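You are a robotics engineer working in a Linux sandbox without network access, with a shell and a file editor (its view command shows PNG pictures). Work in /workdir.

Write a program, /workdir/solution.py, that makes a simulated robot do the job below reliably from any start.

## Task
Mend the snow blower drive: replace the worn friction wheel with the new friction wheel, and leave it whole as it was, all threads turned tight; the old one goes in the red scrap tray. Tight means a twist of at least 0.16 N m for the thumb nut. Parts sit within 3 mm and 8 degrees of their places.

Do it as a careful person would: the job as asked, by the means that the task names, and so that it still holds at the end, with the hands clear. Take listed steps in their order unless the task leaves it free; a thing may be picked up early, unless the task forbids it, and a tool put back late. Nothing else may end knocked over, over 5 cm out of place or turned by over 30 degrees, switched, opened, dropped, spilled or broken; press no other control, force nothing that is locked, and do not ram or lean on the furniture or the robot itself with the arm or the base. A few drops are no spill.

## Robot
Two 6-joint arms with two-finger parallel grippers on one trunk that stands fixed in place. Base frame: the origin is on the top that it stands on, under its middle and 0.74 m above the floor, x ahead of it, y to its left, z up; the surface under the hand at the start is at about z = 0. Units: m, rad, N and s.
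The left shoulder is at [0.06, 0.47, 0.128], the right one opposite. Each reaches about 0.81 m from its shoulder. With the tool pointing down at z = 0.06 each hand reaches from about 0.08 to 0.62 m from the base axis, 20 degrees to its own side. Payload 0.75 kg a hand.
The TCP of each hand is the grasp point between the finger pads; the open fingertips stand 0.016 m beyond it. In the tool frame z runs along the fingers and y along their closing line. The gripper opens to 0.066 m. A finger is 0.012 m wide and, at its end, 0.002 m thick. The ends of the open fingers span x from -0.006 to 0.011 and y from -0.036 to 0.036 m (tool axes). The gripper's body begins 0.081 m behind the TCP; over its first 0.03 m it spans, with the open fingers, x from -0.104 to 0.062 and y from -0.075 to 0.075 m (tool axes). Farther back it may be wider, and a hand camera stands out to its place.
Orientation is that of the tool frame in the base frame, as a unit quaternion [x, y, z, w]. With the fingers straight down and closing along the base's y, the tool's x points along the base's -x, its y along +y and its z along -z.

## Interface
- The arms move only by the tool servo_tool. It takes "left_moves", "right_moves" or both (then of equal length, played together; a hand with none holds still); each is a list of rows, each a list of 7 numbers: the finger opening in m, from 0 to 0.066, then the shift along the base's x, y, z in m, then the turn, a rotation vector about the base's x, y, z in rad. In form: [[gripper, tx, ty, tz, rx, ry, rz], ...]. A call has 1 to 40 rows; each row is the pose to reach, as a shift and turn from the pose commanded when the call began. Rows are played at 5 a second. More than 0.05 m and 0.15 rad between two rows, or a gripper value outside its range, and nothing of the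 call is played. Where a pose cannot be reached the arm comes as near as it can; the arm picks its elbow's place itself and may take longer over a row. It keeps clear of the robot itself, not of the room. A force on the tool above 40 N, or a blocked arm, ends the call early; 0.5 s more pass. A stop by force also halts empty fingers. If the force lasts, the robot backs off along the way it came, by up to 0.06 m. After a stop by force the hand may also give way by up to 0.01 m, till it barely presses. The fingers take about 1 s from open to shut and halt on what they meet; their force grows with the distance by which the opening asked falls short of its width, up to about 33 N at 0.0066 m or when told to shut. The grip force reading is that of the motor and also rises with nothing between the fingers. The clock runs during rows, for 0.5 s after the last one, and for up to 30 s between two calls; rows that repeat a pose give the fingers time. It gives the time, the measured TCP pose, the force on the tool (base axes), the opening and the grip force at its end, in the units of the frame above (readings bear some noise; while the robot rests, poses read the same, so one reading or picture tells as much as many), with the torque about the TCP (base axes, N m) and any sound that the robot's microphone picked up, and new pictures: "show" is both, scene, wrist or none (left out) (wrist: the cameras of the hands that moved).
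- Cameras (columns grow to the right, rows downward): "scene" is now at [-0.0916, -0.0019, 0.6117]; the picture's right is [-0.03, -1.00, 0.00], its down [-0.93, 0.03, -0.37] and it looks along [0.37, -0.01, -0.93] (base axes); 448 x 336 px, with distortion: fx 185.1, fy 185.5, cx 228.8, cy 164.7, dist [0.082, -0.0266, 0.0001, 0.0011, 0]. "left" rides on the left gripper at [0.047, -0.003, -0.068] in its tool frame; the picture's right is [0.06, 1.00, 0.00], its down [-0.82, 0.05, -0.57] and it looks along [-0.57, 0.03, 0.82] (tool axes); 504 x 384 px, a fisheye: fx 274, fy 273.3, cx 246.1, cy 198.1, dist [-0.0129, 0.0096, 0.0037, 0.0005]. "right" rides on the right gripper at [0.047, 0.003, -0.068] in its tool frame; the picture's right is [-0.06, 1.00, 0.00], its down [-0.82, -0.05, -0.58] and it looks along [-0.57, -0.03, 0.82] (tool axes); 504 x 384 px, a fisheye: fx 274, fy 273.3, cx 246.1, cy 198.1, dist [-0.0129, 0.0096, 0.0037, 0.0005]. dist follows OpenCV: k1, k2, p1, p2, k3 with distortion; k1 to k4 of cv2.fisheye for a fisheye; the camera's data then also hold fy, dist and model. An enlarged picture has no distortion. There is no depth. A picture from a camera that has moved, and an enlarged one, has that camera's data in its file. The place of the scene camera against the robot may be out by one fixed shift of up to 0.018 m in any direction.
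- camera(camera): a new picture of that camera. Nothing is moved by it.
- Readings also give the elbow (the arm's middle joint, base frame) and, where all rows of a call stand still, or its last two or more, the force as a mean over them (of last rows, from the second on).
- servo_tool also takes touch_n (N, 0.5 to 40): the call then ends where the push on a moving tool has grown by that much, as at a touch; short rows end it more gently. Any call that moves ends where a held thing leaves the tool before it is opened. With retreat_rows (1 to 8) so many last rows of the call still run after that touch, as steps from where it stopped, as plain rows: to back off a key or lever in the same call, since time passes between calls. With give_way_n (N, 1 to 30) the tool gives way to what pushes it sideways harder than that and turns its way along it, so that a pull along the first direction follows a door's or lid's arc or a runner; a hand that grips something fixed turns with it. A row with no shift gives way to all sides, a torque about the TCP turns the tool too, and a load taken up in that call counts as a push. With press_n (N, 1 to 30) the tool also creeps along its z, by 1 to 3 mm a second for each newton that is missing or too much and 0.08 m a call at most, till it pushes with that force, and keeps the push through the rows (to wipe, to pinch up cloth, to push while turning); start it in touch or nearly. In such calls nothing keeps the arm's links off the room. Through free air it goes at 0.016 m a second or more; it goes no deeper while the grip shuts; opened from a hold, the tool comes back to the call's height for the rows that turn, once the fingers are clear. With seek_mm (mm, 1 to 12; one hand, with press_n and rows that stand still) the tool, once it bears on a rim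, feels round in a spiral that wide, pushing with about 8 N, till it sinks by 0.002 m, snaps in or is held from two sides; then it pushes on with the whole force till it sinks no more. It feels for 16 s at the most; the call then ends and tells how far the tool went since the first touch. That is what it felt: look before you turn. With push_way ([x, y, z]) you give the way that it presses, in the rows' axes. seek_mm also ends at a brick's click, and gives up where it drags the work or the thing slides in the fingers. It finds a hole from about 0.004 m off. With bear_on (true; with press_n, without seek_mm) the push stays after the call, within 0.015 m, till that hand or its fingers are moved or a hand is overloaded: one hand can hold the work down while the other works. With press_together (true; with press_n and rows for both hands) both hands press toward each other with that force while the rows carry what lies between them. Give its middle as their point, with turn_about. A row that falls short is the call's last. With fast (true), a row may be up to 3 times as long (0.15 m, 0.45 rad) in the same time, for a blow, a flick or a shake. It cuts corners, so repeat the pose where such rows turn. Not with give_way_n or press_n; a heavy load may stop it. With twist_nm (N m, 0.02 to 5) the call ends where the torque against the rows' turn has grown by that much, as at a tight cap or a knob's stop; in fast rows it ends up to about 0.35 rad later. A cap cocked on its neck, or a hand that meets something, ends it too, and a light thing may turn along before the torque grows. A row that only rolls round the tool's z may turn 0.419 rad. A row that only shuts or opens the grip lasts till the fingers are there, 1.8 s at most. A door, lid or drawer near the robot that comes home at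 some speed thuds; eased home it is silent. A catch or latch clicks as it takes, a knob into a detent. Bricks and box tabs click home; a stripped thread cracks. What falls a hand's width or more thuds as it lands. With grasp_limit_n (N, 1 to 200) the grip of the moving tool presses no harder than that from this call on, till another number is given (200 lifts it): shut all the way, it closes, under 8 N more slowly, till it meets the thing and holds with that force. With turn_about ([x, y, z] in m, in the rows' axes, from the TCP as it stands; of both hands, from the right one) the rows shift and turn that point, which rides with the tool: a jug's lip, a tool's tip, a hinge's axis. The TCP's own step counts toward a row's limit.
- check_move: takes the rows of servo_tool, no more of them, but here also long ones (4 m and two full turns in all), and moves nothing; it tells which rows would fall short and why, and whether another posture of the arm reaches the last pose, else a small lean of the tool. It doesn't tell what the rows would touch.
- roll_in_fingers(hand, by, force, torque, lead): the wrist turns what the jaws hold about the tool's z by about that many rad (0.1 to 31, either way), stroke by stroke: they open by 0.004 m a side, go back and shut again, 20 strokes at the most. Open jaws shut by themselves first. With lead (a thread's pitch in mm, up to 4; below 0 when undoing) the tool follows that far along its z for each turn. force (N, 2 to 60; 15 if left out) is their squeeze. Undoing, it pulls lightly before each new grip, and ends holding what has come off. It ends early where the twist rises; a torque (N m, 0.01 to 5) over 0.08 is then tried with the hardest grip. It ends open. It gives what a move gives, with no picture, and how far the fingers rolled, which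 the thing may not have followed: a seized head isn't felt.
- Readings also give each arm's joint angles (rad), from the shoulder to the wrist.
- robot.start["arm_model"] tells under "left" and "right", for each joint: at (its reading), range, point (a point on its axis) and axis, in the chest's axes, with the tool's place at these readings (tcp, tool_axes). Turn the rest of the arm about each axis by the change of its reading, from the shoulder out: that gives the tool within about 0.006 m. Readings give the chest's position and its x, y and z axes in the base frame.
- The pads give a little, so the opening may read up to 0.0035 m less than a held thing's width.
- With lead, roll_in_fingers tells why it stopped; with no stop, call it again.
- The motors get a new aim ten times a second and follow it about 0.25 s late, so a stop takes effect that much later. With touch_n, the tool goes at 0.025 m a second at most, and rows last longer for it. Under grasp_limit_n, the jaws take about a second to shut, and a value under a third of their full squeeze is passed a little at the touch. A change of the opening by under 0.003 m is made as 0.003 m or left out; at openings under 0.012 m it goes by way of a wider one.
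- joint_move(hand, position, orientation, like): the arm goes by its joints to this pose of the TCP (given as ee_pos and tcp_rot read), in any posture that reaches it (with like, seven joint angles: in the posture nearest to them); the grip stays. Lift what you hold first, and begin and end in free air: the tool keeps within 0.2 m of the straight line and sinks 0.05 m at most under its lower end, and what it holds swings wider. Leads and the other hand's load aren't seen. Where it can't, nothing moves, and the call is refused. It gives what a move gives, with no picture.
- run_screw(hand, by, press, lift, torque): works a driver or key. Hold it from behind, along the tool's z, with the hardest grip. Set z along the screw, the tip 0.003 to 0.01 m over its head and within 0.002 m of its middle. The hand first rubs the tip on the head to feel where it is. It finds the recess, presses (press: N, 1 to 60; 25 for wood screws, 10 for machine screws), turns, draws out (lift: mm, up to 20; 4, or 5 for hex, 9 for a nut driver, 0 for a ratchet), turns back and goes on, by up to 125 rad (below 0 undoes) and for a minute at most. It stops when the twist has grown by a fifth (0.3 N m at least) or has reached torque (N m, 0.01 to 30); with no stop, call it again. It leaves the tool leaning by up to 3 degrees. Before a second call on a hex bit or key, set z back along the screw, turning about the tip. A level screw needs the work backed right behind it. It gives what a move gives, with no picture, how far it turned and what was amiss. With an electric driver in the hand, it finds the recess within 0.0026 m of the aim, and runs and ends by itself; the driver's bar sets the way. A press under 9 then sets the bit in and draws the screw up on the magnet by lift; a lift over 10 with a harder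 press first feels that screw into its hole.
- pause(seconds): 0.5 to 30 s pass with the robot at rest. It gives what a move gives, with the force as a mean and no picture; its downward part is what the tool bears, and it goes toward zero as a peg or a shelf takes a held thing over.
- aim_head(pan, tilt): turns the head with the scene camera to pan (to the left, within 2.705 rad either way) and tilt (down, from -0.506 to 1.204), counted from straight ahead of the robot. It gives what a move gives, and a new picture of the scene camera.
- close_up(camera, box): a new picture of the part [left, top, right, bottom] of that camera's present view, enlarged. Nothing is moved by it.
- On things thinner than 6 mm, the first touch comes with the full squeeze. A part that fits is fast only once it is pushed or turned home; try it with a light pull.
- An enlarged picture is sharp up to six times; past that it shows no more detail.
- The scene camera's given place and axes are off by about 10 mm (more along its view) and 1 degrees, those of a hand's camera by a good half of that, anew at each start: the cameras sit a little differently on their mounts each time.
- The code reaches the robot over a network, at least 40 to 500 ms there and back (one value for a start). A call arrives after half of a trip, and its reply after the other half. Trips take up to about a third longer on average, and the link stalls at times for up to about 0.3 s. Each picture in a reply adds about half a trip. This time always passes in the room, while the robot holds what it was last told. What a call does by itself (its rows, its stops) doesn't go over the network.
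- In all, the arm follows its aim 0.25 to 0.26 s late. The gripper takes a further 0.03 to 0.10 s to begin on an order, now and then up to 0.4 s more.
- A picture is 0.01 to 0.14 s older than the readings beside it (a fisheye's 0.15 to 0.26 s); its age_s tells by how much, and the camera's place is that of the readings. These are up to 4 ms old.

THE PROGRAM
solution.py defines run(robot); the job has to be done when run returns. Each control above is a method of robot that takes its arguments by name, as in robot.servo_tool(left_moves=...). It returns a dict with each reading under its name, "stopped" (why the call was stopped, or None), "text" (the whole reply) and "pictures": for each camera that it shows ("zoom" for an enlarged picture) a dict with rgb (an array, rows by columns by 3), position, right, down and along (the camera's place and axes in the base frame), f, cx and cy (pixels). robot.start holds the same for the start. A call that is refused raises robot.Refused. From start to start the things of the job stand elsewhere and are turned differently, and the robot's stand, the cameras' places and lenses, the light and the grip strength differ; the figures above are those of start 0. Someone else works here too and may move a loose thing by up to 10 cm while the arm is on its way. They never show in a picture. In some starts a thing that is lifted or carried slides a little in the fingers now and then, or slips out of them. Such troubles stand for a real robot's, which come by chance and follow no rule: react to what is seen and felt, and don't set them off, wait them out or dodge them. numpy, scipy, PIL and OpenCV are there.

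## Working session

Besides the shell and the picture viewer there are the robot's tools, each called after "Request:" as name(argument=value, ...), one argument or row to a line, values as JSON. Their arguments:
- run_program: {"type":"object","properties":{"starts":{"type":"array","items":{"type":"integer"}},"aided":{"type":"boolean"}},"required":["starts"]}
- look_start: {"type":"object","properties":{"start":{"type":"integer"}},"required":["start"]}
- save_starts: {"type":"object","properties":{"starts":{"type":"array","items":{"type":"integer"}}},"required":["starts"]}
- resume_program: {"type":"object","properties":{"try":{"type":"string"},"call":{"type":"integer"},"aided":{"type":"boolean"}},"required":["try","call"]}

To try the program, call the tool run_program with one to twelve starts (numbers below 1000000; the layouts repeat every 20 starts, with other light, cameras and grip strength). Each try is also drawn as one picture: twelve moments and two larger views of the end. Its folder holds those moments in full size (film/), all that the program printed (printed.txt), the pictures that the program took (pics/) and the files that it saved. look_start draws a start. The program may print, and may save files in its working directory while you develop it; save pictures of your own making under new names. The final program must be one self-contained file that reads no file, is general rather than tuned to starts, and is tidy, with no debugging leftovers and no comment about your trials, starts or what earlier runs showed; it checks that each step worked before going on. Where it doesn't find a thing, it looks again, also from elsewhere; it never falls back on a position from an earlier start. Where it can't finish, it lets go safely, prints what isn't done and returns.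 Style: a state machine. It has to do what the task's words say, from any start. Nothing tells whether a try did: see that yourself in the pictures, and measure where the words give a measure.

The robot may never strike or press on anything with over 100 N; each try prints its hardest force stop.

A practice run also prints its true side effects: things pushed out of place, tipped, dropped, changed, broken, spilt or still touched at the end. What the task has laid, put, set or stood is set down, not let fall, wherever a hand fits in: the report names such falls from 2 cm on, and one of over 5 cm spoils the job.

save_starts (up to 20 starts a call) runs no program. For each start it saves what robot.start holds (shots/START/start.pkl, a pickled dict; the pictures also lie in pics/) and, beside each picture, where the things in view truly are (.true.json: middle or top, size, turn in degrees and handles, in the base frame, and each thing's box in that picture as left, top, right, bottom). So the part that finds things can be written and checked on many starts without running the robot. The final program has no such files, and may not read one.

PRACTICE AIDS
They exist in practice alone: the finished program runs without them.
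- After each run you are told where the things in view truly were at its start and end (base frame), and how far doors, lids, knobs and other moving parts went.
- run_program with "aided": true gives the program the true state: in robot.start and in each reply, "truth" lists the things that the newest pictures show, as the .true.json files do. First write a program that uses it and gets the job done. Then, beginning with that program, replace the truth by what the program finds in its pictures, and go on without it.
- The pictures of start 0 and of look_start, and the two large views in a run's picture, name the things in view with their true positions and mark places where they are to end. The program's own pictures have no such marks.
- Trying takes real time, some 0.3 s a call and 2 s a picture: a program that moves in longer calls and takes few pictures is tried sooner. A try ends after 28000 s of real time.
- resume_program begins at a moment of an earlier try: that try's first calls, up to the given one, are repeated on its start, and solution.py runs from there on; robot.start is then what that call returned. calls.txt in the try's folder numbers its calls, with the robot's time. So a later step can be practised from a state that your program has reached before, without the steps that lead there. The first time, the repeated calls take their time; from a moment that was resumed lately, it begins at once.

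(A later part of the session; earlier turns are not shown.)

```bash
cd /workdir/dev && cat p0_head.py p5_job.py
```

```text
"""Replaces the worn friction wheel of a snow blower drive.

The drive is a stack on an upright shaft: friction wheel, clamp plate, three thumb nuts on studs, ball bearing.
The program takes the stack apart from the top, parks the parts at free places on the table, sets the worn wheel
down in the scrap tray and builds the stack up again round the new wheel. `Job` is the state machine.

Things are found by fitting their outlines to the edges in the pictures. The motors' readings are some millimetres
and degrees off, so each hand learns its error from what its camera sees, and makes the last of the way by touch.
"""


# ---------------------------------------------------------------- handling the parts

NUT_OPEN, ASTRIDE_SHAFT = 0.035, 0.026
TIGHT = 0.4
TRAY_FLOOR, STUD_TOP, HUB_TOP, SHAFT_TOP, BEARING_TOP = 0.004, 0.07, 0.074, 0.1195, 0.012


class Fitter(Bench):
    """Takes parts off the drive and puts them on."""

    def close_in(self, hand, part, tool):
        """Brings the open fingers down to a tool pose at a part on the drive, looking on the way."""
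        for height in (CLEAR + 0.02, max(tool[2, 3] + 0.022, 0.112)):
            self.travel(hand, moved(tool, UP * (height - tool[2, 3])))
            view = self.sight_drive(hand)
        if not part.holes and part is not self.worn:
            self.confirm(part, view)
        hand.approach(tool)

    def clasp(self, hand, part, place):
        """Shuts the fingers on a part that stands at `place`."""
        hand.grip(0.0)
        note('clasp', hand, part)
        if abs(hand.width - part.width) > 0.004:
            hand.grip(part.opening)
            part.lose(place)
            raise Trouble(f'the fingers did not close on the {part.name}')
        hand.hold(part, place)

    def release(self, hand, state, opening=None):
        """Takes the push off the part that was set down, and lets go of it."""
        part = hand.held
        hand.shift(0.002 * UP)
        hand.held, part.state = None, state
        hand.grip(opening or part.opening)
        note('release', hand, part)

    def lift_off(self, part, hand, tool):
        """Draws a part up off the shaft."""
        hand.opening = part.opening
        self.close_in(hand, part, tool)
        self.clasp(hand, part, self.seat(part))
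        part.raised, part.seen = 0.0, False
        for height in (hand.underside + 0.025, CLEAR):
            hand.rise(hand.height + height - hand.underside, step=0.006)
        self.see_held(hand)

    def lift_clear(self, hand):
        """Lifts a part that was just grasped a little, drawing it out first if it lies under the drive's rim."""
        part = hand.held
        outward = (part.middle(part.pose) - self.drive[:3, 3]) * (1, 1, 0)
        overlap = part.radius + self.new.radius + 0.008 - norm(outward)
        if overlap > 0 and hand.height < 0.05:
            hand.move(moved(hand.tool, overlap * unit(outward) + 0.006 * UP), step=0.006, exact=True)
        hand.rise(hand.height + 0.03, step=0.008)

    def set_down(self, hand, place, heading):
        """Lowers the held part until it stands at a place, and lets go; gives False if the place is taken."""
        part = hand.held
        self.travel(hand, moved(hand.putting(place, heading), 0.05 * UP))
        view = self.see_held(hand)
        for other in self.parts:
            if other.state == 'lying' and norm((other.pose - place)[:2, 3]) < 0.13 + part.radius + other.radius:
                fit = self.spot(hand, other, view)
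                if fit and norm((fit.pose - other.pose)[:2, 3]) > 0.02:
                    other.pose, other.seen = level(fit.pose, other.pose[2, 3]), False
                    if norm((other.pose - place)[:2, 3]) < part.radius + other.radius + 0.03:
                        return False
        target = hand.putting(place, heading)
        hand.go(hand.eased(moved(target, 0.035 * UP)))
        hand.approach(moved(target, 0.016 * UP))
        if not hand.lower(moved(target, -0.02 * UP)) or hand.height > target[2, 3] + 0.014:
            raise Trouble(f'the {part.name} does not come to stand where it should')
        hand.error[2] -= hand.underside - place[2, 3]
        hand.remember()
        part.pose = level(hand.tool @ part.grasp, place[2, 3])
        self.release(hand, 'lying')
        hand.rise(hand.height + 0.05)
        if not self.see(hand, part):
            part.lose(part.pose)
            raise Trouble(f'the {part.name} does not stand where it was put')
        return True

    def park(self, hand):
        """Puts the held part down at a free place on the table."""
        part = hand.held
        for _ in range(3):
            for place in self.free_spot(hand, part):
                heading = min(HEADINGS, key=lambda heading: self.strain(hand, part, hand.putting(place, heading)))
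                if self.set_down(hand, place, heading):
                    return
        raise Trouble(f'there is no room for the {part.name}')

    def fetch(self, part, ends, hands=None):
        """Picks a part up from the table so that it can be brought to one of `ends(hand)`.
        Gives the hand, the end and the tool's heading there."""
        for _ in range(6):
            planned = part.pose
            hand, end, tool, goal = self.plan(part, planned, ends, hands)
            above = moved(goal, UP * (CLEAR - end[2, 3]))
            if part.holes and part.seen and end[2, 3] > 0.03 and not hand.knows(above):
                hand.opening = OPEN
                self.travel(hand, above)
                self.sight_drive(hand)
            first, hand.opening = not part.seen, OPEN
            part.lose(planned)
            self.travel(hand, moved(tool, 0.06 * UP))
            if not self.see(hand, part):
                raise Trouble(f'the {part.name} is not where it was')
            change, part.state, part.seen = difference(part.pose, planned), 'lying', True
            if norm(change[:2]) < 0.015 and not (part.holes and (first or abs(wrap(change[5], THIRD)) > 8 * DEG)):
                break
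        else:
            raise Trouble(f'the {part.name} does not stay in its place')
        hand.opening = part.opening
        for height in (0.025, 0.0):
            aimed = part.pose
            target = pads_at(aimed[:3, 3] + (part.grip + height) * UP, tool[:3, :3])
            hand.go(target) if height else hand.approach(target)
            if height and (not self.see(hand, part) or norm((part.pose - aimed)[:2, 3]) > 0.008):
                raise Trouble(f'the {part.name} has moved')
        self.clasp(hand, part, part.pose)
        part.refuge = part.refuge or [part.pose]
        self.lift_clear(hand)
        self.see_held(hand)
        return hand, end, heading_of(goal)

    def take(self, part, ends, hands=None):
        """Takes a part from the table or the drive; gives the same as `fetch`."""
        if part.state == 'lying':
            return self.fetch(part, ends, hands)
        hand, end, tool, goal = self.plan(part, self.seat(part), ends, hands)
        self.lift_off(part, hand, tool)
        return hand, end, heading_of(goal)

    def take_off(self, part):
        """Takes a part off the shaft and puts it down, where there is ample room if a hand has that."""
        ample = any(self.free_spot(hand, part, MARGINS[:1]) for hand in self.hands)
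        self.park(self.take(part, lambda hand: self.free_spot(hand, part, MARGINS[:1] if ample else MARGINS))[0])

    def scrap(self, part):
        """Sets a part down in the middle of the scrap tray."""
        def ends(hand):
            return [level(self.tray, TRAY_FLOOR)]

        hand = self.plan(part, self.seat(part) if part.state == 'fitted' else part.pose, ends)[0]
        self.see_tray(hand)
        part.refuge = ends(hand)
        hand, end, heading = self.take(part, ends, [hand])
        if not self.set_down(hand, end, heading):
            raise Trouble('something lies in the tray')
        self.check_scrapped(hand, part)

    def check_scrapped(self, hand, part):
        if not self.see(hand, part, self.see_tray(hand)) or norm((part.pose - self.tray)[:2, 3]) > 0.025:
            part.lose(part.pose)
            raise Trouble(f'the {part.name} does not lie in the tray')
        part.state = 'scrapped'

    def hover(self, hand, place, heading, height):
        """The tool pose that has the held part upright over a place, with its underside at a height."""
        return hand.putting(moved(place, UP * (height - place[2, 3])), heading, THIRD if hand.held.holes else None)

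    def take_aim(self, hand):
        """A look at the held part and, unless that hides it, at the drive."""
        view = self.see_held(hand)
        if not hand.held.holes:
            self.sight_drive(hand, view)

    def bring_over(self, hand, place, heading):
        self.travel(hand, self.hover(hand, place, heading, CLEAR))
        self.take_aim(hand)

    def feel_in(self, hand, place, heading, rim, floor, tries):
        """Lowers the held part at a place until its underside gets well past the height `rim`, toward `floor`.
        If it bears on the rim, it is lifted and tried at the next offset."""
        for shift, yaw in tries:
            aimed = moved(place, shift) @ flat((0, 0, 0), yaw)
            hand.go(self.hover(hand, aimed, heading, rim + 0.02))
            hand.approach(self.hover(hand, aimed, heading, rim + 0.012))
            self.take_aim(hand)
            hand.approach(self.hover(hand, aimed, heading, rim + 0.003))
            target = self.hover(hand, aimed, heading, floor - 0.004)
            hand.lower(target)
            for _ in range(2):
                if hand.underside > floor + 0.003:
                    hand.wobble()
                    hand.lower(target)
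            note('feel', hand, rim, floor, shift, yaw)
            if floor - 0.0035 < hand.underside < (rim + floor) / 2 or hand.underside < floor and floor > 0.08:
                return
            hand.rise(self.hover(hand, aimed, heading, rim + 0.01)[2, 3])
            self.see_held(hand)
        raise Trouble(f'the {hand.held.name} does not go on')

    def mount_disc(self, part):
        """Brings a wheel or the plate down over the shaft and the studs."""
        seats = [self.drive @ flat(part.seat, k * THIRD) for k in range(3)]
        hand, seat, heading = self.take(part, lambda hand: seats)
        self.bring_over(hand, seat, heading)
        if part is self.new:
            self.feel_in(hand, seat, heading, SHAFT_TOP, 0.088, around(0.002))
        yaws = np.array([0, 0, 1, -1, 2, -2, 3, -3]) * 1.2 * DEG
        rim = STUD_TOP if part is self.new else HUB_TOP
        self.feel_in(hand, seat, heading, rim, seat[2, 3], [(np.zeros(3), yaw) for yaw in yaws])
        self.release(hand, 'fitted')
        hand.rise(CLEAR + 0.02)
        self.sight_drive(hand)

    # thumb nuts

    def stroke(self, hand, nut):
        """The headings between which a hand turns a nut, with its fingers clear of the shaft."""
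        seat, options = self.seat(nut), []
        outward = np.arctan2(*(seat - self.drive)[1::-1, 3])
        for middle in (outward, outward + np.pi):
            tool = nut.tool(seat, middle)
            roll = hand.roll(tool) - hand.error[5]
            low, high = np.clip([roll - STROKE, roll + STROKE], 0.05 - ROLL, ROLL - 0.05) - roll + middle
            crowding = max(self.crowding(nut.tool(seat, heading)) for heading in (low, middle, high))
            options.append((3 * (low - high) + 4 * crowding + 0.5 * np.cos(middle), low, high))
        return min(options)[1:]

    def nut_hand(self, nut):
        def spare(hand):
            tool = nut.tool(self.seat(nut), self.stroke(hand, nut)[0] + 0.5)
            return min(0.015, hand.spare(tool, moved(tool, 0.04 * UP)))
        return max(self.hands, key=spare)

    def straddle(self, hand, nut, start, end):
        """Puts the open fingers round a nut at the heading `start`; gives that tool pose for a seated nut."""
        hand.opening = NUT_OPEN
        tool, other = (hand.eased(nut.tool(self.seat(nut), heading)) for heading in (start, end))
        self.travel(hand, moved(other, UP * (CLEAR + 0.02 - other[2, 3])))
        hand.spin_true(start - end)
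        self.close_in(hand, nut, tool)
        return moved(tool, -nut.raised * UP)

    def turn_nut(self, hand, nut, home, angle):
        """Grips a nut and turns it by one stroke; bears down on one whose thread has yet to take."""
        fix = difference(moved(home, nut.raised * UP), hand.tool) / 2
        fix *= min(1, 0.1 / (norm(fix[3:]) + 1e-9))
        starting = angle < 0 and nut.raised > THREAD - PITCH / 3
        hand.spin(angle, [(NUT_OPEN, *fix), (0, *fix)], **({'press_n': 2} if starting else {}))
        note('stroke', hand, nut, fix)
        if abs(hand.width - nut.width) > 0.005:
            hand.grip(NUT_OPEN)
            nut.lose(self.seat(nut))
            raise Trouble('the fingers missed the thumb nut')
        nut.raised = np.clip(nut.raised + PITCH * angle / (2 * np.pi), 0, THREAD)

    def tighten(self, hand, nut, home, angle):
        """One slow stroke. Where the nut begins to resist, the wrist goes on in small steps until the twist is
        enough, for a stop on torque turns it back a little. Gives whether the nut is tight."""
        def left():
            return abs(angle) - wrap(heading_of(home) - heading_of(hand.tool))

        self.turn_nut(hand, nut, home, 0.0)
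        hand.spin(angle, step=0.1, same_axis=True, twist_nm=0.25)
        note('twist', hand, left())
        for _ in range(20):
            if hand.twist > TIGHT or left() < 8 * DEG:
                break
            hand.spin(-5 * DEG, same_axis=True)
            note('twist', hand, left())
        nut.raised = max(0, nut.raised - PITCH * (abs(angle) - left()) / (2 * np.pi))
        return hand.twist > TIGHT

    def turn_back(self, hand, home):
        back = wrap(heading_of(home) - heading_of(hand.tool))
        hand.spin(back, [(NUT_OPEN, 0, 0, 0, 0, 0, 0)] * 2, same_axis=True)

    def unscrew(self, nut):
        """Turns a nut off its stud; ends holding it."""
        hand = self.nut_hand(nut)
        low, high = self.stroke(hand, nut)
        home = self.straddle(hand, nut, low, high)
        for _ in range(int(1.5 * THREAD / PITCH * 2 * np.pi / (high - low))):
            self.turn_nut(hand, nut, home, high - low)
            if nut.raised < THREAD:
                self.turn_back(hand, home)
                continue
            hand.hold(nut, self.seat(nut))
            if hand.pull():
                hand.rise(hand.height + 0.015)
                self.see_held(hand)
                return hand
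            hand.held, nut.state = None, 'fitted'
            hand.shift(-0.005 * UP)
            self.turn_back(hand, home)
        raise Trouble('the thumb nut does not come off')

    def place_nut(self, nut):
        """Sets a nut on the tip of its stud."""
        hand, seat, heading = self.fetch(nut, lambda hand: [self.drive @ flat(nut.seat + THREAD * UP)])
        self.bring_over(hand, seat, heading)
        self.feel_in(hand, seat, heading, STUD_TOP, seat[2, 3], around(0.0012))
        self.release(hand, 'fitted', NUT_OPEN)
        nut.raised, nut.counted = THREAD, True

    def screw(self, nut):
        """Runs a nut down, briskly while its turns are counted, and tightens it. If it will not, it is taken off."""
        hand = self.nut_hand(nut)
        low, high = self.stroke(hand, nut)
        home = moved(self.straddle(hand, nut, high, low), -0.001 * UP)
        for _ in range(int(1.5 * THREAD / PITCH * 2 * np.pi / (high - low))):
            if nut.counted and nut.raised > 0.45 * PITCH:
                self.turn_nut(hand, nut, home, low - high)
            elif self.tighten(hand, nut, home, low - high):
                hand.grip(NUT_OPEN)
                note('twist', hand, 0)
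                nut.tight, nut.raised = True, 0.0
                return
            self.turn_back(hand, home)
        nut.raised = THREAD
        self.park(self.unscrew(nut))
        raise Trouble('the thumb nut does not become tight')

    # the bearing

    def slip_on(self, part):
        """Sets the bearing on the end of the shaft."""
        hand, seat, heading = self.take(part, lambda hand: [self.drive @ flat(part.seat)])
        self.bring_over(hand, seat, heading)
        self.link.heard = ''
        self.feel_in(hand, seat, heading, SHAFT_TOP, 0.109, around(0.0015))
        self.release(hand, 'fitted')
        part.raised, part.tight = 0.0, 'snap' in self.link.heard
        hand.rise(CLEAR + 0.02)

    def push_home(self, part):
        """Pushes on the bearing with the fingertips, one each side of the shaft, until it snaps home."""
        hand, _, tool, _ = self.plan(part, self.seat(part), lambda hand: [self.seat(part)])
        tool = moved(tool, carry(self.seat(part), BEARING_TOP * UP) - carry(tool, TIP))
        hand.opening = ASTRIDE_SHAFT
        self.close_in(hand, part, moved(tool, 0.006 * UP))
        self.link.heard = ''
        if not hand.lower(moved(tool, -0.008 * UP)):
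            raise Trouble('the fingertips miss the bearing')
        for force in (20, 26, 30):
            hand.servo([[hand.opening, 0, 0, 0, 0, 0, 0]] * 8, press_n=force)
            note('press', hand)
            if 'snap' in self.link.heard:
                break
        else:
            hand.sink(tool, 0.03, touch_n=38)
            note('press', hand)
        hand.ease_off()
        hand.rise(CLEAR + 0.02)
        part.tight = 'snap' in self.link.heard
        if not part.tight:
            raise Trouble('the bearing does not snap home')
```

```bash
cd /workdir/dev && cat p3_hand.py p2_parts.py
```

```text
# ---------------------------------------------------------------- an arm with its gripper and camera

OPEN = 0.066
PAD, TIP = np.array([0.0015, 0.0, 0.009]), np.array([0.004, 0.0, 0.0152])
WRIST, ARM, STRETCH, FOLD = 0.2, 0.606, 0.595, 0.19
SWING_IN, SWING_OUT, ROLL, LEAST_BEND = 1.315, 1.1, 2.88, 0.3
HEADINGS = np.arange(-180, 180, 10) * DEG
JOINTS = [0, 1, 3, 4, 5, 6]
FRICTION_BAND = np.array([0.0045, 0.009, 0.007, 0.0025, 0.002, 0.003])
CAMERA_MOUNT = {'left': pose(turn([-0.4895, -0.4618, 1.4596]), [0.0470, -0.0028, -0.0690]),
                'right': pose(turn([-0.4688, -0.4982, 1.5750]), [0.0471, 0.0028, -0.0686])}


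class Trouble(Exception):
    """A step did not work."""


def pointing_down(heading, lean=0.0):
    """Tool axes with the camera looking toward `heading`; `lean` swings the fingers that way, too."""
    ch, sh, cl, sl = np.cos(heading), np.sin(heading), np.cos(lean), np.sin(lean)
    return np.array([[-ch * cl, -sh, ch * sl], [-sh * cl, ch, sh * sl], [-sl, 0, -cl]])


def heading_of(tool):
    return np.arctan2(-tool[0, 1], tool[1, 1])


def lean_to_right(grasp):
    """The lean of the tool that stands a thing upright which has this pose in the fingers."""
    return np.arctan2(-grasp[0, 2], -grasp[2, 2])


def pads_at(point, axes):
    """The tool pose that has the middle of its finger pads at a point."""
    return pose(axes, point - axes @ PAD)


def apart(A, B):
    return norm(difference(A, B) * (1, 1, 1, 0.1, 0.1, 0.1))


class Link:
    """The robot, with its newest readings."""

    def __init__(self, robot):
        self.robot, self.last, self.heard = robot, dict(robot.start), ''

    def call(self, name, **arguments):
        try:
            reply = getattr(self.robot, name)(**arguments)
        except self.robot.Refused as refusal:
            raise Trouble(f'{name} was refused: {refusal}')
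        self.last.update(reply)
        self.heard += str(reply.get('heard') or '')
        return reply


class Hand:
    """Poses given to and by a hand are true ones: the motors' readings plus the error that its camera has seen."""

    def __init__(self, link, side):
        self.link, self.side = link, side
        model, chest = link.last['arm_model'][side], np.array(link.last['chest position'])
        self.zero = np.array(model['at'])[JOINTS]
        self.hinges = np.array(model['point'])[JOINTS] + chest
        self.axes = unit(np.array(model['axis'])[JOINTS])
        self.tool_at_zero = pose(Rotation.from_matrix(np.array(model['tool_axes']).T).as_matrix(),
                                 model['tcp'] + chest)
        self.shoulder = self.hinges[1]
        self.mount = CAMERA_MOUNT[side]
        self.error, self.known_errors = np.zeros(6), []
        self.friction, self.sag, self.axis = np.zeros(6), np.zeros(3), UP
        self.opening = OPEN
        self.held = None

    # readings

    def read(self, name):
        return np.array(self.link.last[f'{self.side}_{name}'])

    @property
    def joints(self):
        return self.read('joint angles')[JOINTS]

    @property
    def reading(self):
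        return pose(Rotation.from_quat(self.read('tcp_rot')).as_matrix(), self.read('ee_pos'))

    @property
    def tool(self):
        return displaced(self.reading, self.error)

    @property
    def height(self):
        return self.tool[2, 3]

    @property
    def underside(self):
        return (self.tool @ self.held.grasp)[2, 3]

    @property
    def twist(self):
        """The torque with which what is held resists a clockwise turn."""
        return -self.read('torque') @ self.reading[:3, 2]

    @property
    def width(self):
        return float(self.read('width'))

    # reach

    def azimuth(self, tool):
        wrist = carry(tool, (0, 0, -WRIST)) - self.shoulder
        return np.arctan2(wrist[1], wrist[0])

    def roll(self, tool):
        return wrap(heading_of(tool) - self.azimuth(tool))

    def spare(self, *tools):
        """How far (m) these tool poses lie inside the arm's reach."""
        margins = []
        for tool in tools:
            wrist = carry(tool, (0, 0, -WRIST)) - self.error[:3] - self.shoulder
            wrist += np.cross(self.error[3:], WRIST * tool[:3, 2])
            inward, radius = np.arctan2(wrist[1], wrist[0]) * -np.sign(self.shoulder[1]), norm(wrist[:2])
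            slope = np.arctan2(wrist[2], radius) - np.arccos(min(1, norm(wrist) / ARM))
            bend = np.arccos(np.r_[np.cos(slope) * unit(wrist[:2]), np.sin(slope)] @ tool[:3, 2])
            margins += [STRETCH - norm(wrist), radius - FOLD, norm(tool[:2, 3] - self.shoulder[:2]) - 0.85 * FOLD,
                        (SWING_IN - inward) * radius, (SWING_OUT + inward) * radius,
                        ROLL - abs(self.roll(tool) - self.error[5]), (bend - LEAST_BEND) * WRIST]
        return min(margins)

    def eased(self, tool, about=None):
        """The tool pose, tilted as little as it takes about a point (the pads) to bring it into reach."""
        about = carry(tool, PAD) if about is None else about
        for angle in np.arange(0, 45) * DEG:
            tilts = [turn([angle * np.cos(a), angle * np.sin(a), 0]) for a in np.arange(0, 360, 15) * DEG]
            best = max((pose(tilt, about - tilt @ about) @ tool for tilt in tilts), key=self.spare)
            if self.spare(best) >= 0:
                return best
        raise Trouble(f'the {self.side} hand cannot reach {tool[:3, 3].round(2)}')

    def jacobian(self):
        T, axes, hinges = np.eye(4), [], []
        for axis, hinge, angle in zip(self.axes, self.hinges, self.joints - self.zero):
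            axes.append(T[:3, :3] @ axis)
            hinges.append(carry(T, hinge))
            rot = turn(axis * angle)
            T = T @ pose(rot, hinge - rot @ hinge)
        return np.vstack([np.cross(axes, (T @ self.tool_at_zero)[:3, 3] - hinges).T, np.transpose(axes)])

    # moving

    def servo(self, rows, **options):
        before = self.joints
        reply = self.link.call('servo_tool', **{f'{self.side}_moves': np.asarray(rows, float).tolist()}, **options)
        change = self.joints - before
        self.friction = np.where(np.abs(change) > 0.003, np.sign(change), self.friction)
        if self.held and (self.width < self.held.width - 0.005 or 'left the tool' in (reply['stopped'] or '')):
            part, self.held, self.opening = self.held, None, self.held.opening
            part.lose(self.tool @ part.grasp)
            raise Trouble(f'the {part.name} slipped out of the fingers')
        return reply

    def path(self, target, step):
        """Shifts and turns that lead straight to a tool pose, with the wrist rolling the way it can."""
        start = self.reading
        goal = pose(turn(-self.error[3:]) @ target[:3, :3], target[:3, 3] - self.error[:3])
        swings = [rotvec(T[:3, :3] @ pointing_down(heading_of(T)).T) for T in (start, goal)]
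        twist = self.roll(goal) - self.roll(start) + self.azimuth(goal) - self.azimuth(start)
        shift = goal[:3, 3] - start[:3, 3]
        count = int(max(1, np.ceil(norm(shift) / step), np.ceil((abs(twist) + norm(swings[1] - swings[0])) / 0.135)))
        return [np.r_[shift * s, rotvec(turn(swings[0] * (1 - s) + swings[1] * s)
                                        @ pointing_down(heading_of(start) + twist * s) @ start[:3, :3].T)]
                for s in np.arange(1, count + 1) / count]

    def move(self, target, step=0.025, exact=False, **options):
        """Goes straight toward a tool pose. `exact` first takes up the joints' friction, for fine moves."""
        path, leg = self.path(target, step), max(int(0.1 / step), 4 if self.held else 8)
        for _ in range(len(path) // leg):
            if len(path) > leg + 2:
                reply = self.servo([[self.opening, *way] for way in path[:leg]], **options)
                if reply['stopped']:
                    return reply
                path = self.path(target, step)
        before, friction = self.joints, self.friction
        if exact:
            J = self.jacobian()
            wanted = np.linalg.solve(J.T @ J + 1e-6 * np.eye(6), J.T @ path[-1])
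            extra = FRICTION_BAND * (np.sign(wanted) - friction) * np.clip(np.abs(wanted) / 0.0015 - 0.4, 0, 1)
            path = [way + J @ extra * min(1, (k + 1) / 4) for k, way in enumerate(path + path[-1:] * 3)]
            path = path[:max(4, len(path) - 3)]
        reply = self.servo([[self.opening, *way] for way in (path + path[-1:])[:40]], **options)
        if exact:
            self.friction = np.clip(friction + (wanted + extra - (self.joints - before)) / FRICTION_BAND, -1, 1)
        return reply

    def go(self, target, near=0.003, step=0.025):
        """Moves to a tool pose and corrects until it is there, level errors counting most."""
        for _ in range(5):
            reply = self.move(target, step, exact=True)
            if reply['stopped']:
                raise Trouble(f'the {self.side} hand was stopped on its way: {reply["stopped"]}')
            miss = norm(difference(target, self.tool) * (1, 1, 0.5, 0.05, 0.05, 0.05))
            if miss < near:
                break
        note('go', self, target)
        if miss > near + 0.006:
            raise Trouble(f'the {self.side} hand does not get to {target[:3, 3].round(2)}')

    def rise(self, height, step=0.01):
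        """Lifts the tool straight up to at least this height, as far as the arm reaches."""
        if self.height < height:
            target = self.eased(moved(self.tool, UP * (height + 0.004 - self.height)))
            for _ in range(4):
                if self.height < height:
                    self.move(target, step, exact=True)

    def miss(self, target):
        """The level shift that brings the pads, or the underside of what they hold, over its place at a tool pose."""
        point = self.held.grasp[:3, 3] if self.held else PAD
        return (carry(target, point) - carry(self.tool, point)) * (1, 1, 0)

    def sink(self, target, depth, **options):
        """One step down, steering toward a tool pose. The wrist sticks and jumps in small moves, so it is left
        to run on the way it goes, and the shoulder alone steers sideways."""
        start, miss, friction = self.reading[:3, 3], self.miss(target), self.friction[0]
        sideways = np.cross(UP, start - self.hinges[0])
        swing = miss @ sideways / (sideways @ sideways)
        slack = FRICTION_BAND[0] * (np.sign(swing) - friction) * (abs(swing) > 0.0006)
        steer, count = np.r_[miss + slack * sideways, (swing + slack) * UP], int(np.clip(depth / 0.004 + 1, 3, 39))
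        rows = [[self.opening, *steer * min(1, k / 2) - np.r_[UP, 0, 0, 0] * depth * min(1, k / count)]
                for k in range(1, count + 2)]
        reply = self.servo(rows, **options)
        swung = (self.reading[:3, 3] - start) @ sideways / (sideways @ sideways)
        self.friction[0] = np.clip(friction + (swing + slack - swung) / FRICTION_BAND[0], -1, 1)
        return reply

    def approach(self, target):
        """Comes straight down to a tool pose in steps that grow shorter, without ever backing up."""
        for _ in range(12):
            left = self.height - target[2, 3]
            if left < 0.0015:
                break
            if self.sink(target, max(0.0025, 0.45 * left))['stopped']:
                raise Trouble(f'the {self.side} hand was stopped on its way down')
            note('approach', self, target)

    def lower(self, target, force=4.0):
        """Goes down toward a tool pose until the tool bears on something; gives whether it does."""
        for attempt in range(8):
            before = self.height
            if before < target[2, 3] + 0.002:
                return False
            self.sink(self.tool if attempt else target, max(0.005, before - target[2, 3]), touch_n=force)
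            note('lower', self, target)
            if attempt and before - self.height < 0.0012:
                break
        return True

    def wobble(self):
        """Bears down lightly and feels round in a small spiral, so that what is held slides off a chamfer."""
        down = [self.opening, 0, 0, -0.004, 0, 0, 0]
        spiral = [0.003 * min(1, k / 8) * np.exp(1j * k * np.pi / 4) for k in range(1, 17)]
        self.servo([down] * 2 + [[self.opening, at.real, at.imag, *down[3:]] for at in spiral] + [down] * 2)
        note('wobble', self.underside)

    def ease_off(self):
        """Takes back the aim until the tool barely presses."""
        for _ in range(4):
            push = self.read('wrist_force')[2]
            if push > 6:
                self.shift(UP * min(0.012, push / 2500))

    def shift(self, way, **options):
        return self.servo([[self.opening, *way, 0, 0, 0]] * 2, **options)

    def grip(self, opening, rest=2):
        self.opening = min(opening, OPEN)
        self.servo([[self.opening, 0, 0, 0, 0, 0, 0]] * rest)

    def spin(self, angle, first=(), step=0.4, same_axis=False, **options):
        """Plays the rows `first`, then rolls the wrist (anticlockwise from above)."""
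        rows = [np.array(row, float) for row in first] or [np.r_[self.opening, np.zeros(6)]]
        start, self.opening = rows[-1], rows[-1][0]
        if not same_axis:
            self.axis = turn(start[4:]) @ unit(self.sag - self.reading[:3, 2])
        for share in np.linspace(0, 1, int(abs(angle) / step) + 2)[1:]:
            rows.append(np.r_[start[:4], rotvec(turn(self.axis * angle * share) @ turn(start[4:]))])
        return self.servo(rows + rows[-1:], **options)

    def spin_true(self, angle):
        """Rolls the wrist in free air and learns from its wobble how far the tool hangs off its aim."""
        before = -self.reading[:3, 2]
        self.spin(angle)
        wobble = -self.reading[:3, 2] - before
        self.sag += np.linalg.lstsq(turn(before * angle) - np.eye(3), wobble, rcond=1e-3)[0]
        self.sag *= min(1, 0.05 / (norm(self.sag) + 1e-9))
        note('sag', self, wobble)

    def pull(self, force=8.0):
        """Tries what the fingers hold with a light pull; gives whether it came away."""
        start = self.height
        for _ in range(3):
            reply = self.servo([[self.opening, 0, 0, 0.004 * k, 0, 0, 0] for k in range(1, 6)], touch_n=force)
            note('pull', self, start)
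            if self.height > start + 0.008 or reply['stopped'] and self.height < start + 0.0035:
                break
        return self.height > start + 0.006

    def hold(self, part, place):
        """Takes in that the fingers have shut on a part, which centres it and squares it to their pads."""
        grasp = inverse(self.tool) @ place
        centre, axis = carry(grasp, part.grip * UP), grasp[:3, 2]
        part.grasp = pose(onto(axis, axis * (1, 0, 1)), centre * (1, 0, 1)) @ pose(None, -centre) @ grasp
        self.held, part.state = part, 'held'

    def putting(self, place, heading, period=None):
        """The tool pose that sets what is held upright at a place, turned by whole periods toward a heading."""
        yaw = wrap(heading - heading_of(place @ inverse(self.held.grasp)))
        yaw -= wrap(yaw, period) if period else 0
        return place @ flat((0, 0, 0), yaw) @ inverse(self.held.grasp)

    # seeing

    def look(self):
        view = View(self.link.call('camera', camera=self.side)['pictures'][self.side])
        view.reading = view.place @ inverse(CAMERA_MOUNT[self.side])
        view.reading[:3, 3] = self.reading[:3, 3]
        view.tool = displaced(view.reading, self.error)
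        view.place = view.tool @ self.mount
        view.fingers = list(finger_planes(self.width, self.mount))
        return view

    def load(self, view):
        """The shape and pose of what the hand held, if anything, when it took a picture."""
        return [(self.held.shape, view.tool @ self.held.grasp)] if self.held else []

    def calibrate(self):
        """Finds how the camera sits on the hand from the outline of the fingers; gives whether it did."""
        views, shapes = [], []
        for opening in (0.03, OPEN):
            self.grip(opening, rest=4)
            view = self.look()
            view.place, view.fingers = self.mount, None
            views.append(view)
            shapes.append(finger_shape(self.width, self.mount))
        fit = Fit(views, shapes, np.eye(4), [0.004, 0.004, 0.007, 0.008, 0.008, 0.008], self.mount, slack=0.011)
        if fit.share() > 0.6:
            self.mount = inverse(fit.pose) @ self.mount
        return fit.share() > 0.6

    def correct(self, view, seen, true):
        """Takes in that a thing which truly has one pose was seen at another."""
        tool = true @ inverse(seen) @ view.tool
        self.error = difference(tool, view.reading)
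        view.tool, view.place = tool, tool @ self.mount

    def remember(self):
        self.known_errors.insert(0, (self.tool, self.error))

    def recall(self, target):
        """Takes up the error that was measured nearest to a tool pose, turned with the shoulder."""
        if self.known_errors:
            tool, error = min(self.known_errors, key=lambda known: apart(target, known[0]))
            self.error = (error.reshape(2, 3) @ turn(UP * (self.azimuth(tool) - self.azimuth(target)))).ravel()

    def knows(self, target):
        return any(apart(target, tool) < 0.03 for tool, _ in self.known_errors)


# ---------------------------------------------------------------- the parts (mm, each from its own underside)

THIRD = 2 * np.pi / 3
STUDS = [(50 * np.cos(k * THIRD), 50 * np.sin(k * THIRD)) for k in range(3)]


def wheel_body(inside):
    return [(0, 0, 11.5, 20, 0, 24), (0, 0, 11.5, inside + 0.4, 0, 3), (0, 0, inside, 73, 0, 13.5)]


def nut_shape(rank):
    """The red head on its brass foot; the rank is that of all but the head's rims."""
    return Shape([ring(12.85, 31.6, 'red', 1, 0, FAR, tag='nut', bevel=1),
                  ring(12.85, 19.9, 'red', 1, 0, NEAR, tag='nut', bevel=-1),
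                  ring(8, 0.3, 'gold', 1, rank, NEAR, tag='foot', bevel=-1)],
                 [(0, 0, 0, 12.85, 19.9, 32), (0, 0, 0, 8, 0, 20)],
                 [(0, 0, 13, 20, 31, 'red', 1, rank), (0, 0, 8, 0, 20, 'gold', 1, rank)])


BEARING = Shape([ring(16.95, 12, 'blue', 1, tag='bearing'), ring(12.0, 12, 'blue', -1, 1, tag='bearing'),
                 ring(20, 11.5, 'light', 0, 2, FAR)], [(0, 0, 8.7, 19.8, 0, 12)])
NUT, FALLEN_NUT = nut_shape(1), nut_shape(0)
PLATE = Shape([ring(61.5, 3, 'light', 0, tag='plate'),
               *(ring(radius, 15.5, 'light', 0, 2, tag='collar') for radius in (25.6, 21.3)),
               *(ring(4.6, 3, 'light', 0, 1, at=at, tag='hole') for at in STUDS)],
              [(0, 0, 21, 61.5, 0, 3), (0, 0, 21, 25.6, 0, 15.5)])
WORN = Shape([ring(63.6, 3, 'red', 1, tag='worn'), ring(63.5, 13.4, 'red', 1, 0, NEAR, tag='worn'),
              ring(63.4, 13.4, 'light', -1, 2, FAR), ring(73.9, 13.4, 'light', 0, 2, FAR),
              ring(20, 23.3, 'light', 0, 2, tag='hub'), ring(11.8, 23.3, 'light', 0, 2, tag='hub')], wheel_body(63.6))
NEW = Shape([ring(64, 3, 'gold', 1, tag='new'), ring(64, 13.4, 'gold', 1, 0, NEAR, tag='new'),
             ring(75.2, 10.9, 'light', -1, 0, FAR, tag='tyre'), ring(75.4, 2, 'light', -1, 0, NEAR, tag='tyre'),
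             ring(19.75, 23.6, 'light', 0, 2, tag='hub'), ring(12.5, 23.8, 'light', 0, 2, tag='hub'),
             *(ring(4.45, 2.3, 'gold', -1, 1, at=at, tag='hole') for at in STUDS)], wheel_body(64))
PLATE_ON_WORN = Shape([ring(61.5, 3, 'light', 1, tag='plate'), ring(25.6, 15.5, 'light', 0, 2)], PLATE.tubes)
PLATE_ON_NEW = Shape([ring(63.8, 0, 'light', 1, 2, tag='plate'), ring(64, 10.4, 'light', 1, 2, NEAR, tag='plate'),
                      ring(61.4, 2.9, 'gold', -1, 2, tag='rim'), ring(25.6, 15.5, 'light', 0, 2, tag='collar'),
                      ring(19.8, 20.2, 'gold', 1, 1, FAR, tag='hub')], PLATE.tubes)
SHAFT = Shape([ring(6.95, 119.3, 'light', 0, 2, tag='shaft'),
               *(ring(3, 69.6, 'light', 0, 2, at=at, tag='stud') for at in STUDS)],
              [(0, 0, 0, 8.5, 50, 118), (0, 0, 0, 10.5, 50, 105), (0, 0, 0, 59.6, 44, 50)])
FLANGE = Shape([ring(59.6, 50, 'light', 0, tag='flange')])
SIDES = [np.array(v) for v in ((1, 0, 0), (0, 1, 0), (-1, 0, 0), (0, -1, 0))]
TRAY = Shape([line(95 * (out - along) + z * UP, 95 * (out + along) + z * UP, out, 24, 'red', 1, side=side)
              for out, along in zip(SIDES, SIDES[1:] + SIDES[:1]) for z, side in ((25, FAR), (1, NEAR))])
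TRAY_WALL = Shape(tubes=[(0, 0, 85, 125, 0, 25)])
TOPPLED = 76.4 * DEG
NUT_ON_SIDE, NUT_ON_HEAD = pose(turn((0, TOPPLED, 0)), (-0.0253, 0, 0.0078)), pose(turn((0, np.pi, 0)), 0.032 * UP)

FINGER_TIP = [(9.1, 1.6, 15.2), (9.1, 0, 15.2), (-0.5, 0, 14.9)]
FINGER_SIDES = [((16.25, 16.85, -20), FINGER_TIP[0]), (FINGER_TIP[1], FINGER_TIP[2]),
                (FINGER_TIP[2], (-22.4, 6.05, -45))]
FINGER_INSIDE = np.array([3, 12, -15])


def finger_sides(width):
    """For each finger, the straight edges (tool frame, mm) of its outline in the hand's camera, and a point in it."""
    for side in (-1, 1):
        def put(p):
            return (np.array(p) + (0, width / MM / 2, 0)) * (1, side, 1)
        yield [(put(a), put(b)) for a, b in FINGER_SIDES], put(FINGER_INSIDE)


def finger_planes(width, mount):
    """For each finger, the inward normals (camera frame) of the planes that bound what it hides."""
    for sides, inside in finger_sides(width):
        normals = np.array([unit(np.cross(*carry(inverse(mount), np.array(s) * MM))) for s in sides])
        yield normals * np.sign(normals @ carry(inverse(mount), inside * MM))[:, None]


def finger_shape(width, mount):
    edges = []
    for (sides, _), planes in zip(finger_sides(width), finger_planes(width, mount)):
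        for (a, b), inward, count in zip(sides, planes, (25, 6, 25)):
            edges.append(line(a, b, -mount[:3, :3] @ inward, count, 'light', -1))
    return Shape(edges)


def gripper_points(opening):
    """Points (tool frame) on the outside of the open gripper, with some room to spare."""
    fingers = [(x, side * (opening / MM / 2 + y), 15 - up) for side in (-1, 1) for up in range(0, 96, 8)
               for x in np.linspace(-4 - 0.37 * up, 12 + 0.2 * up, 4) for y in (0, 5 + 0.43 * up)]
    body = [(x, y, -78) for x in np.linspace(-108, 66, 13) for y in np.linspace(-78, 78, 12)]
    camera = [(x, y, -50) for x in (45, 70) for y in (-20, 0, 20)]
    return np.array(fingers + body + camera) * MM
```

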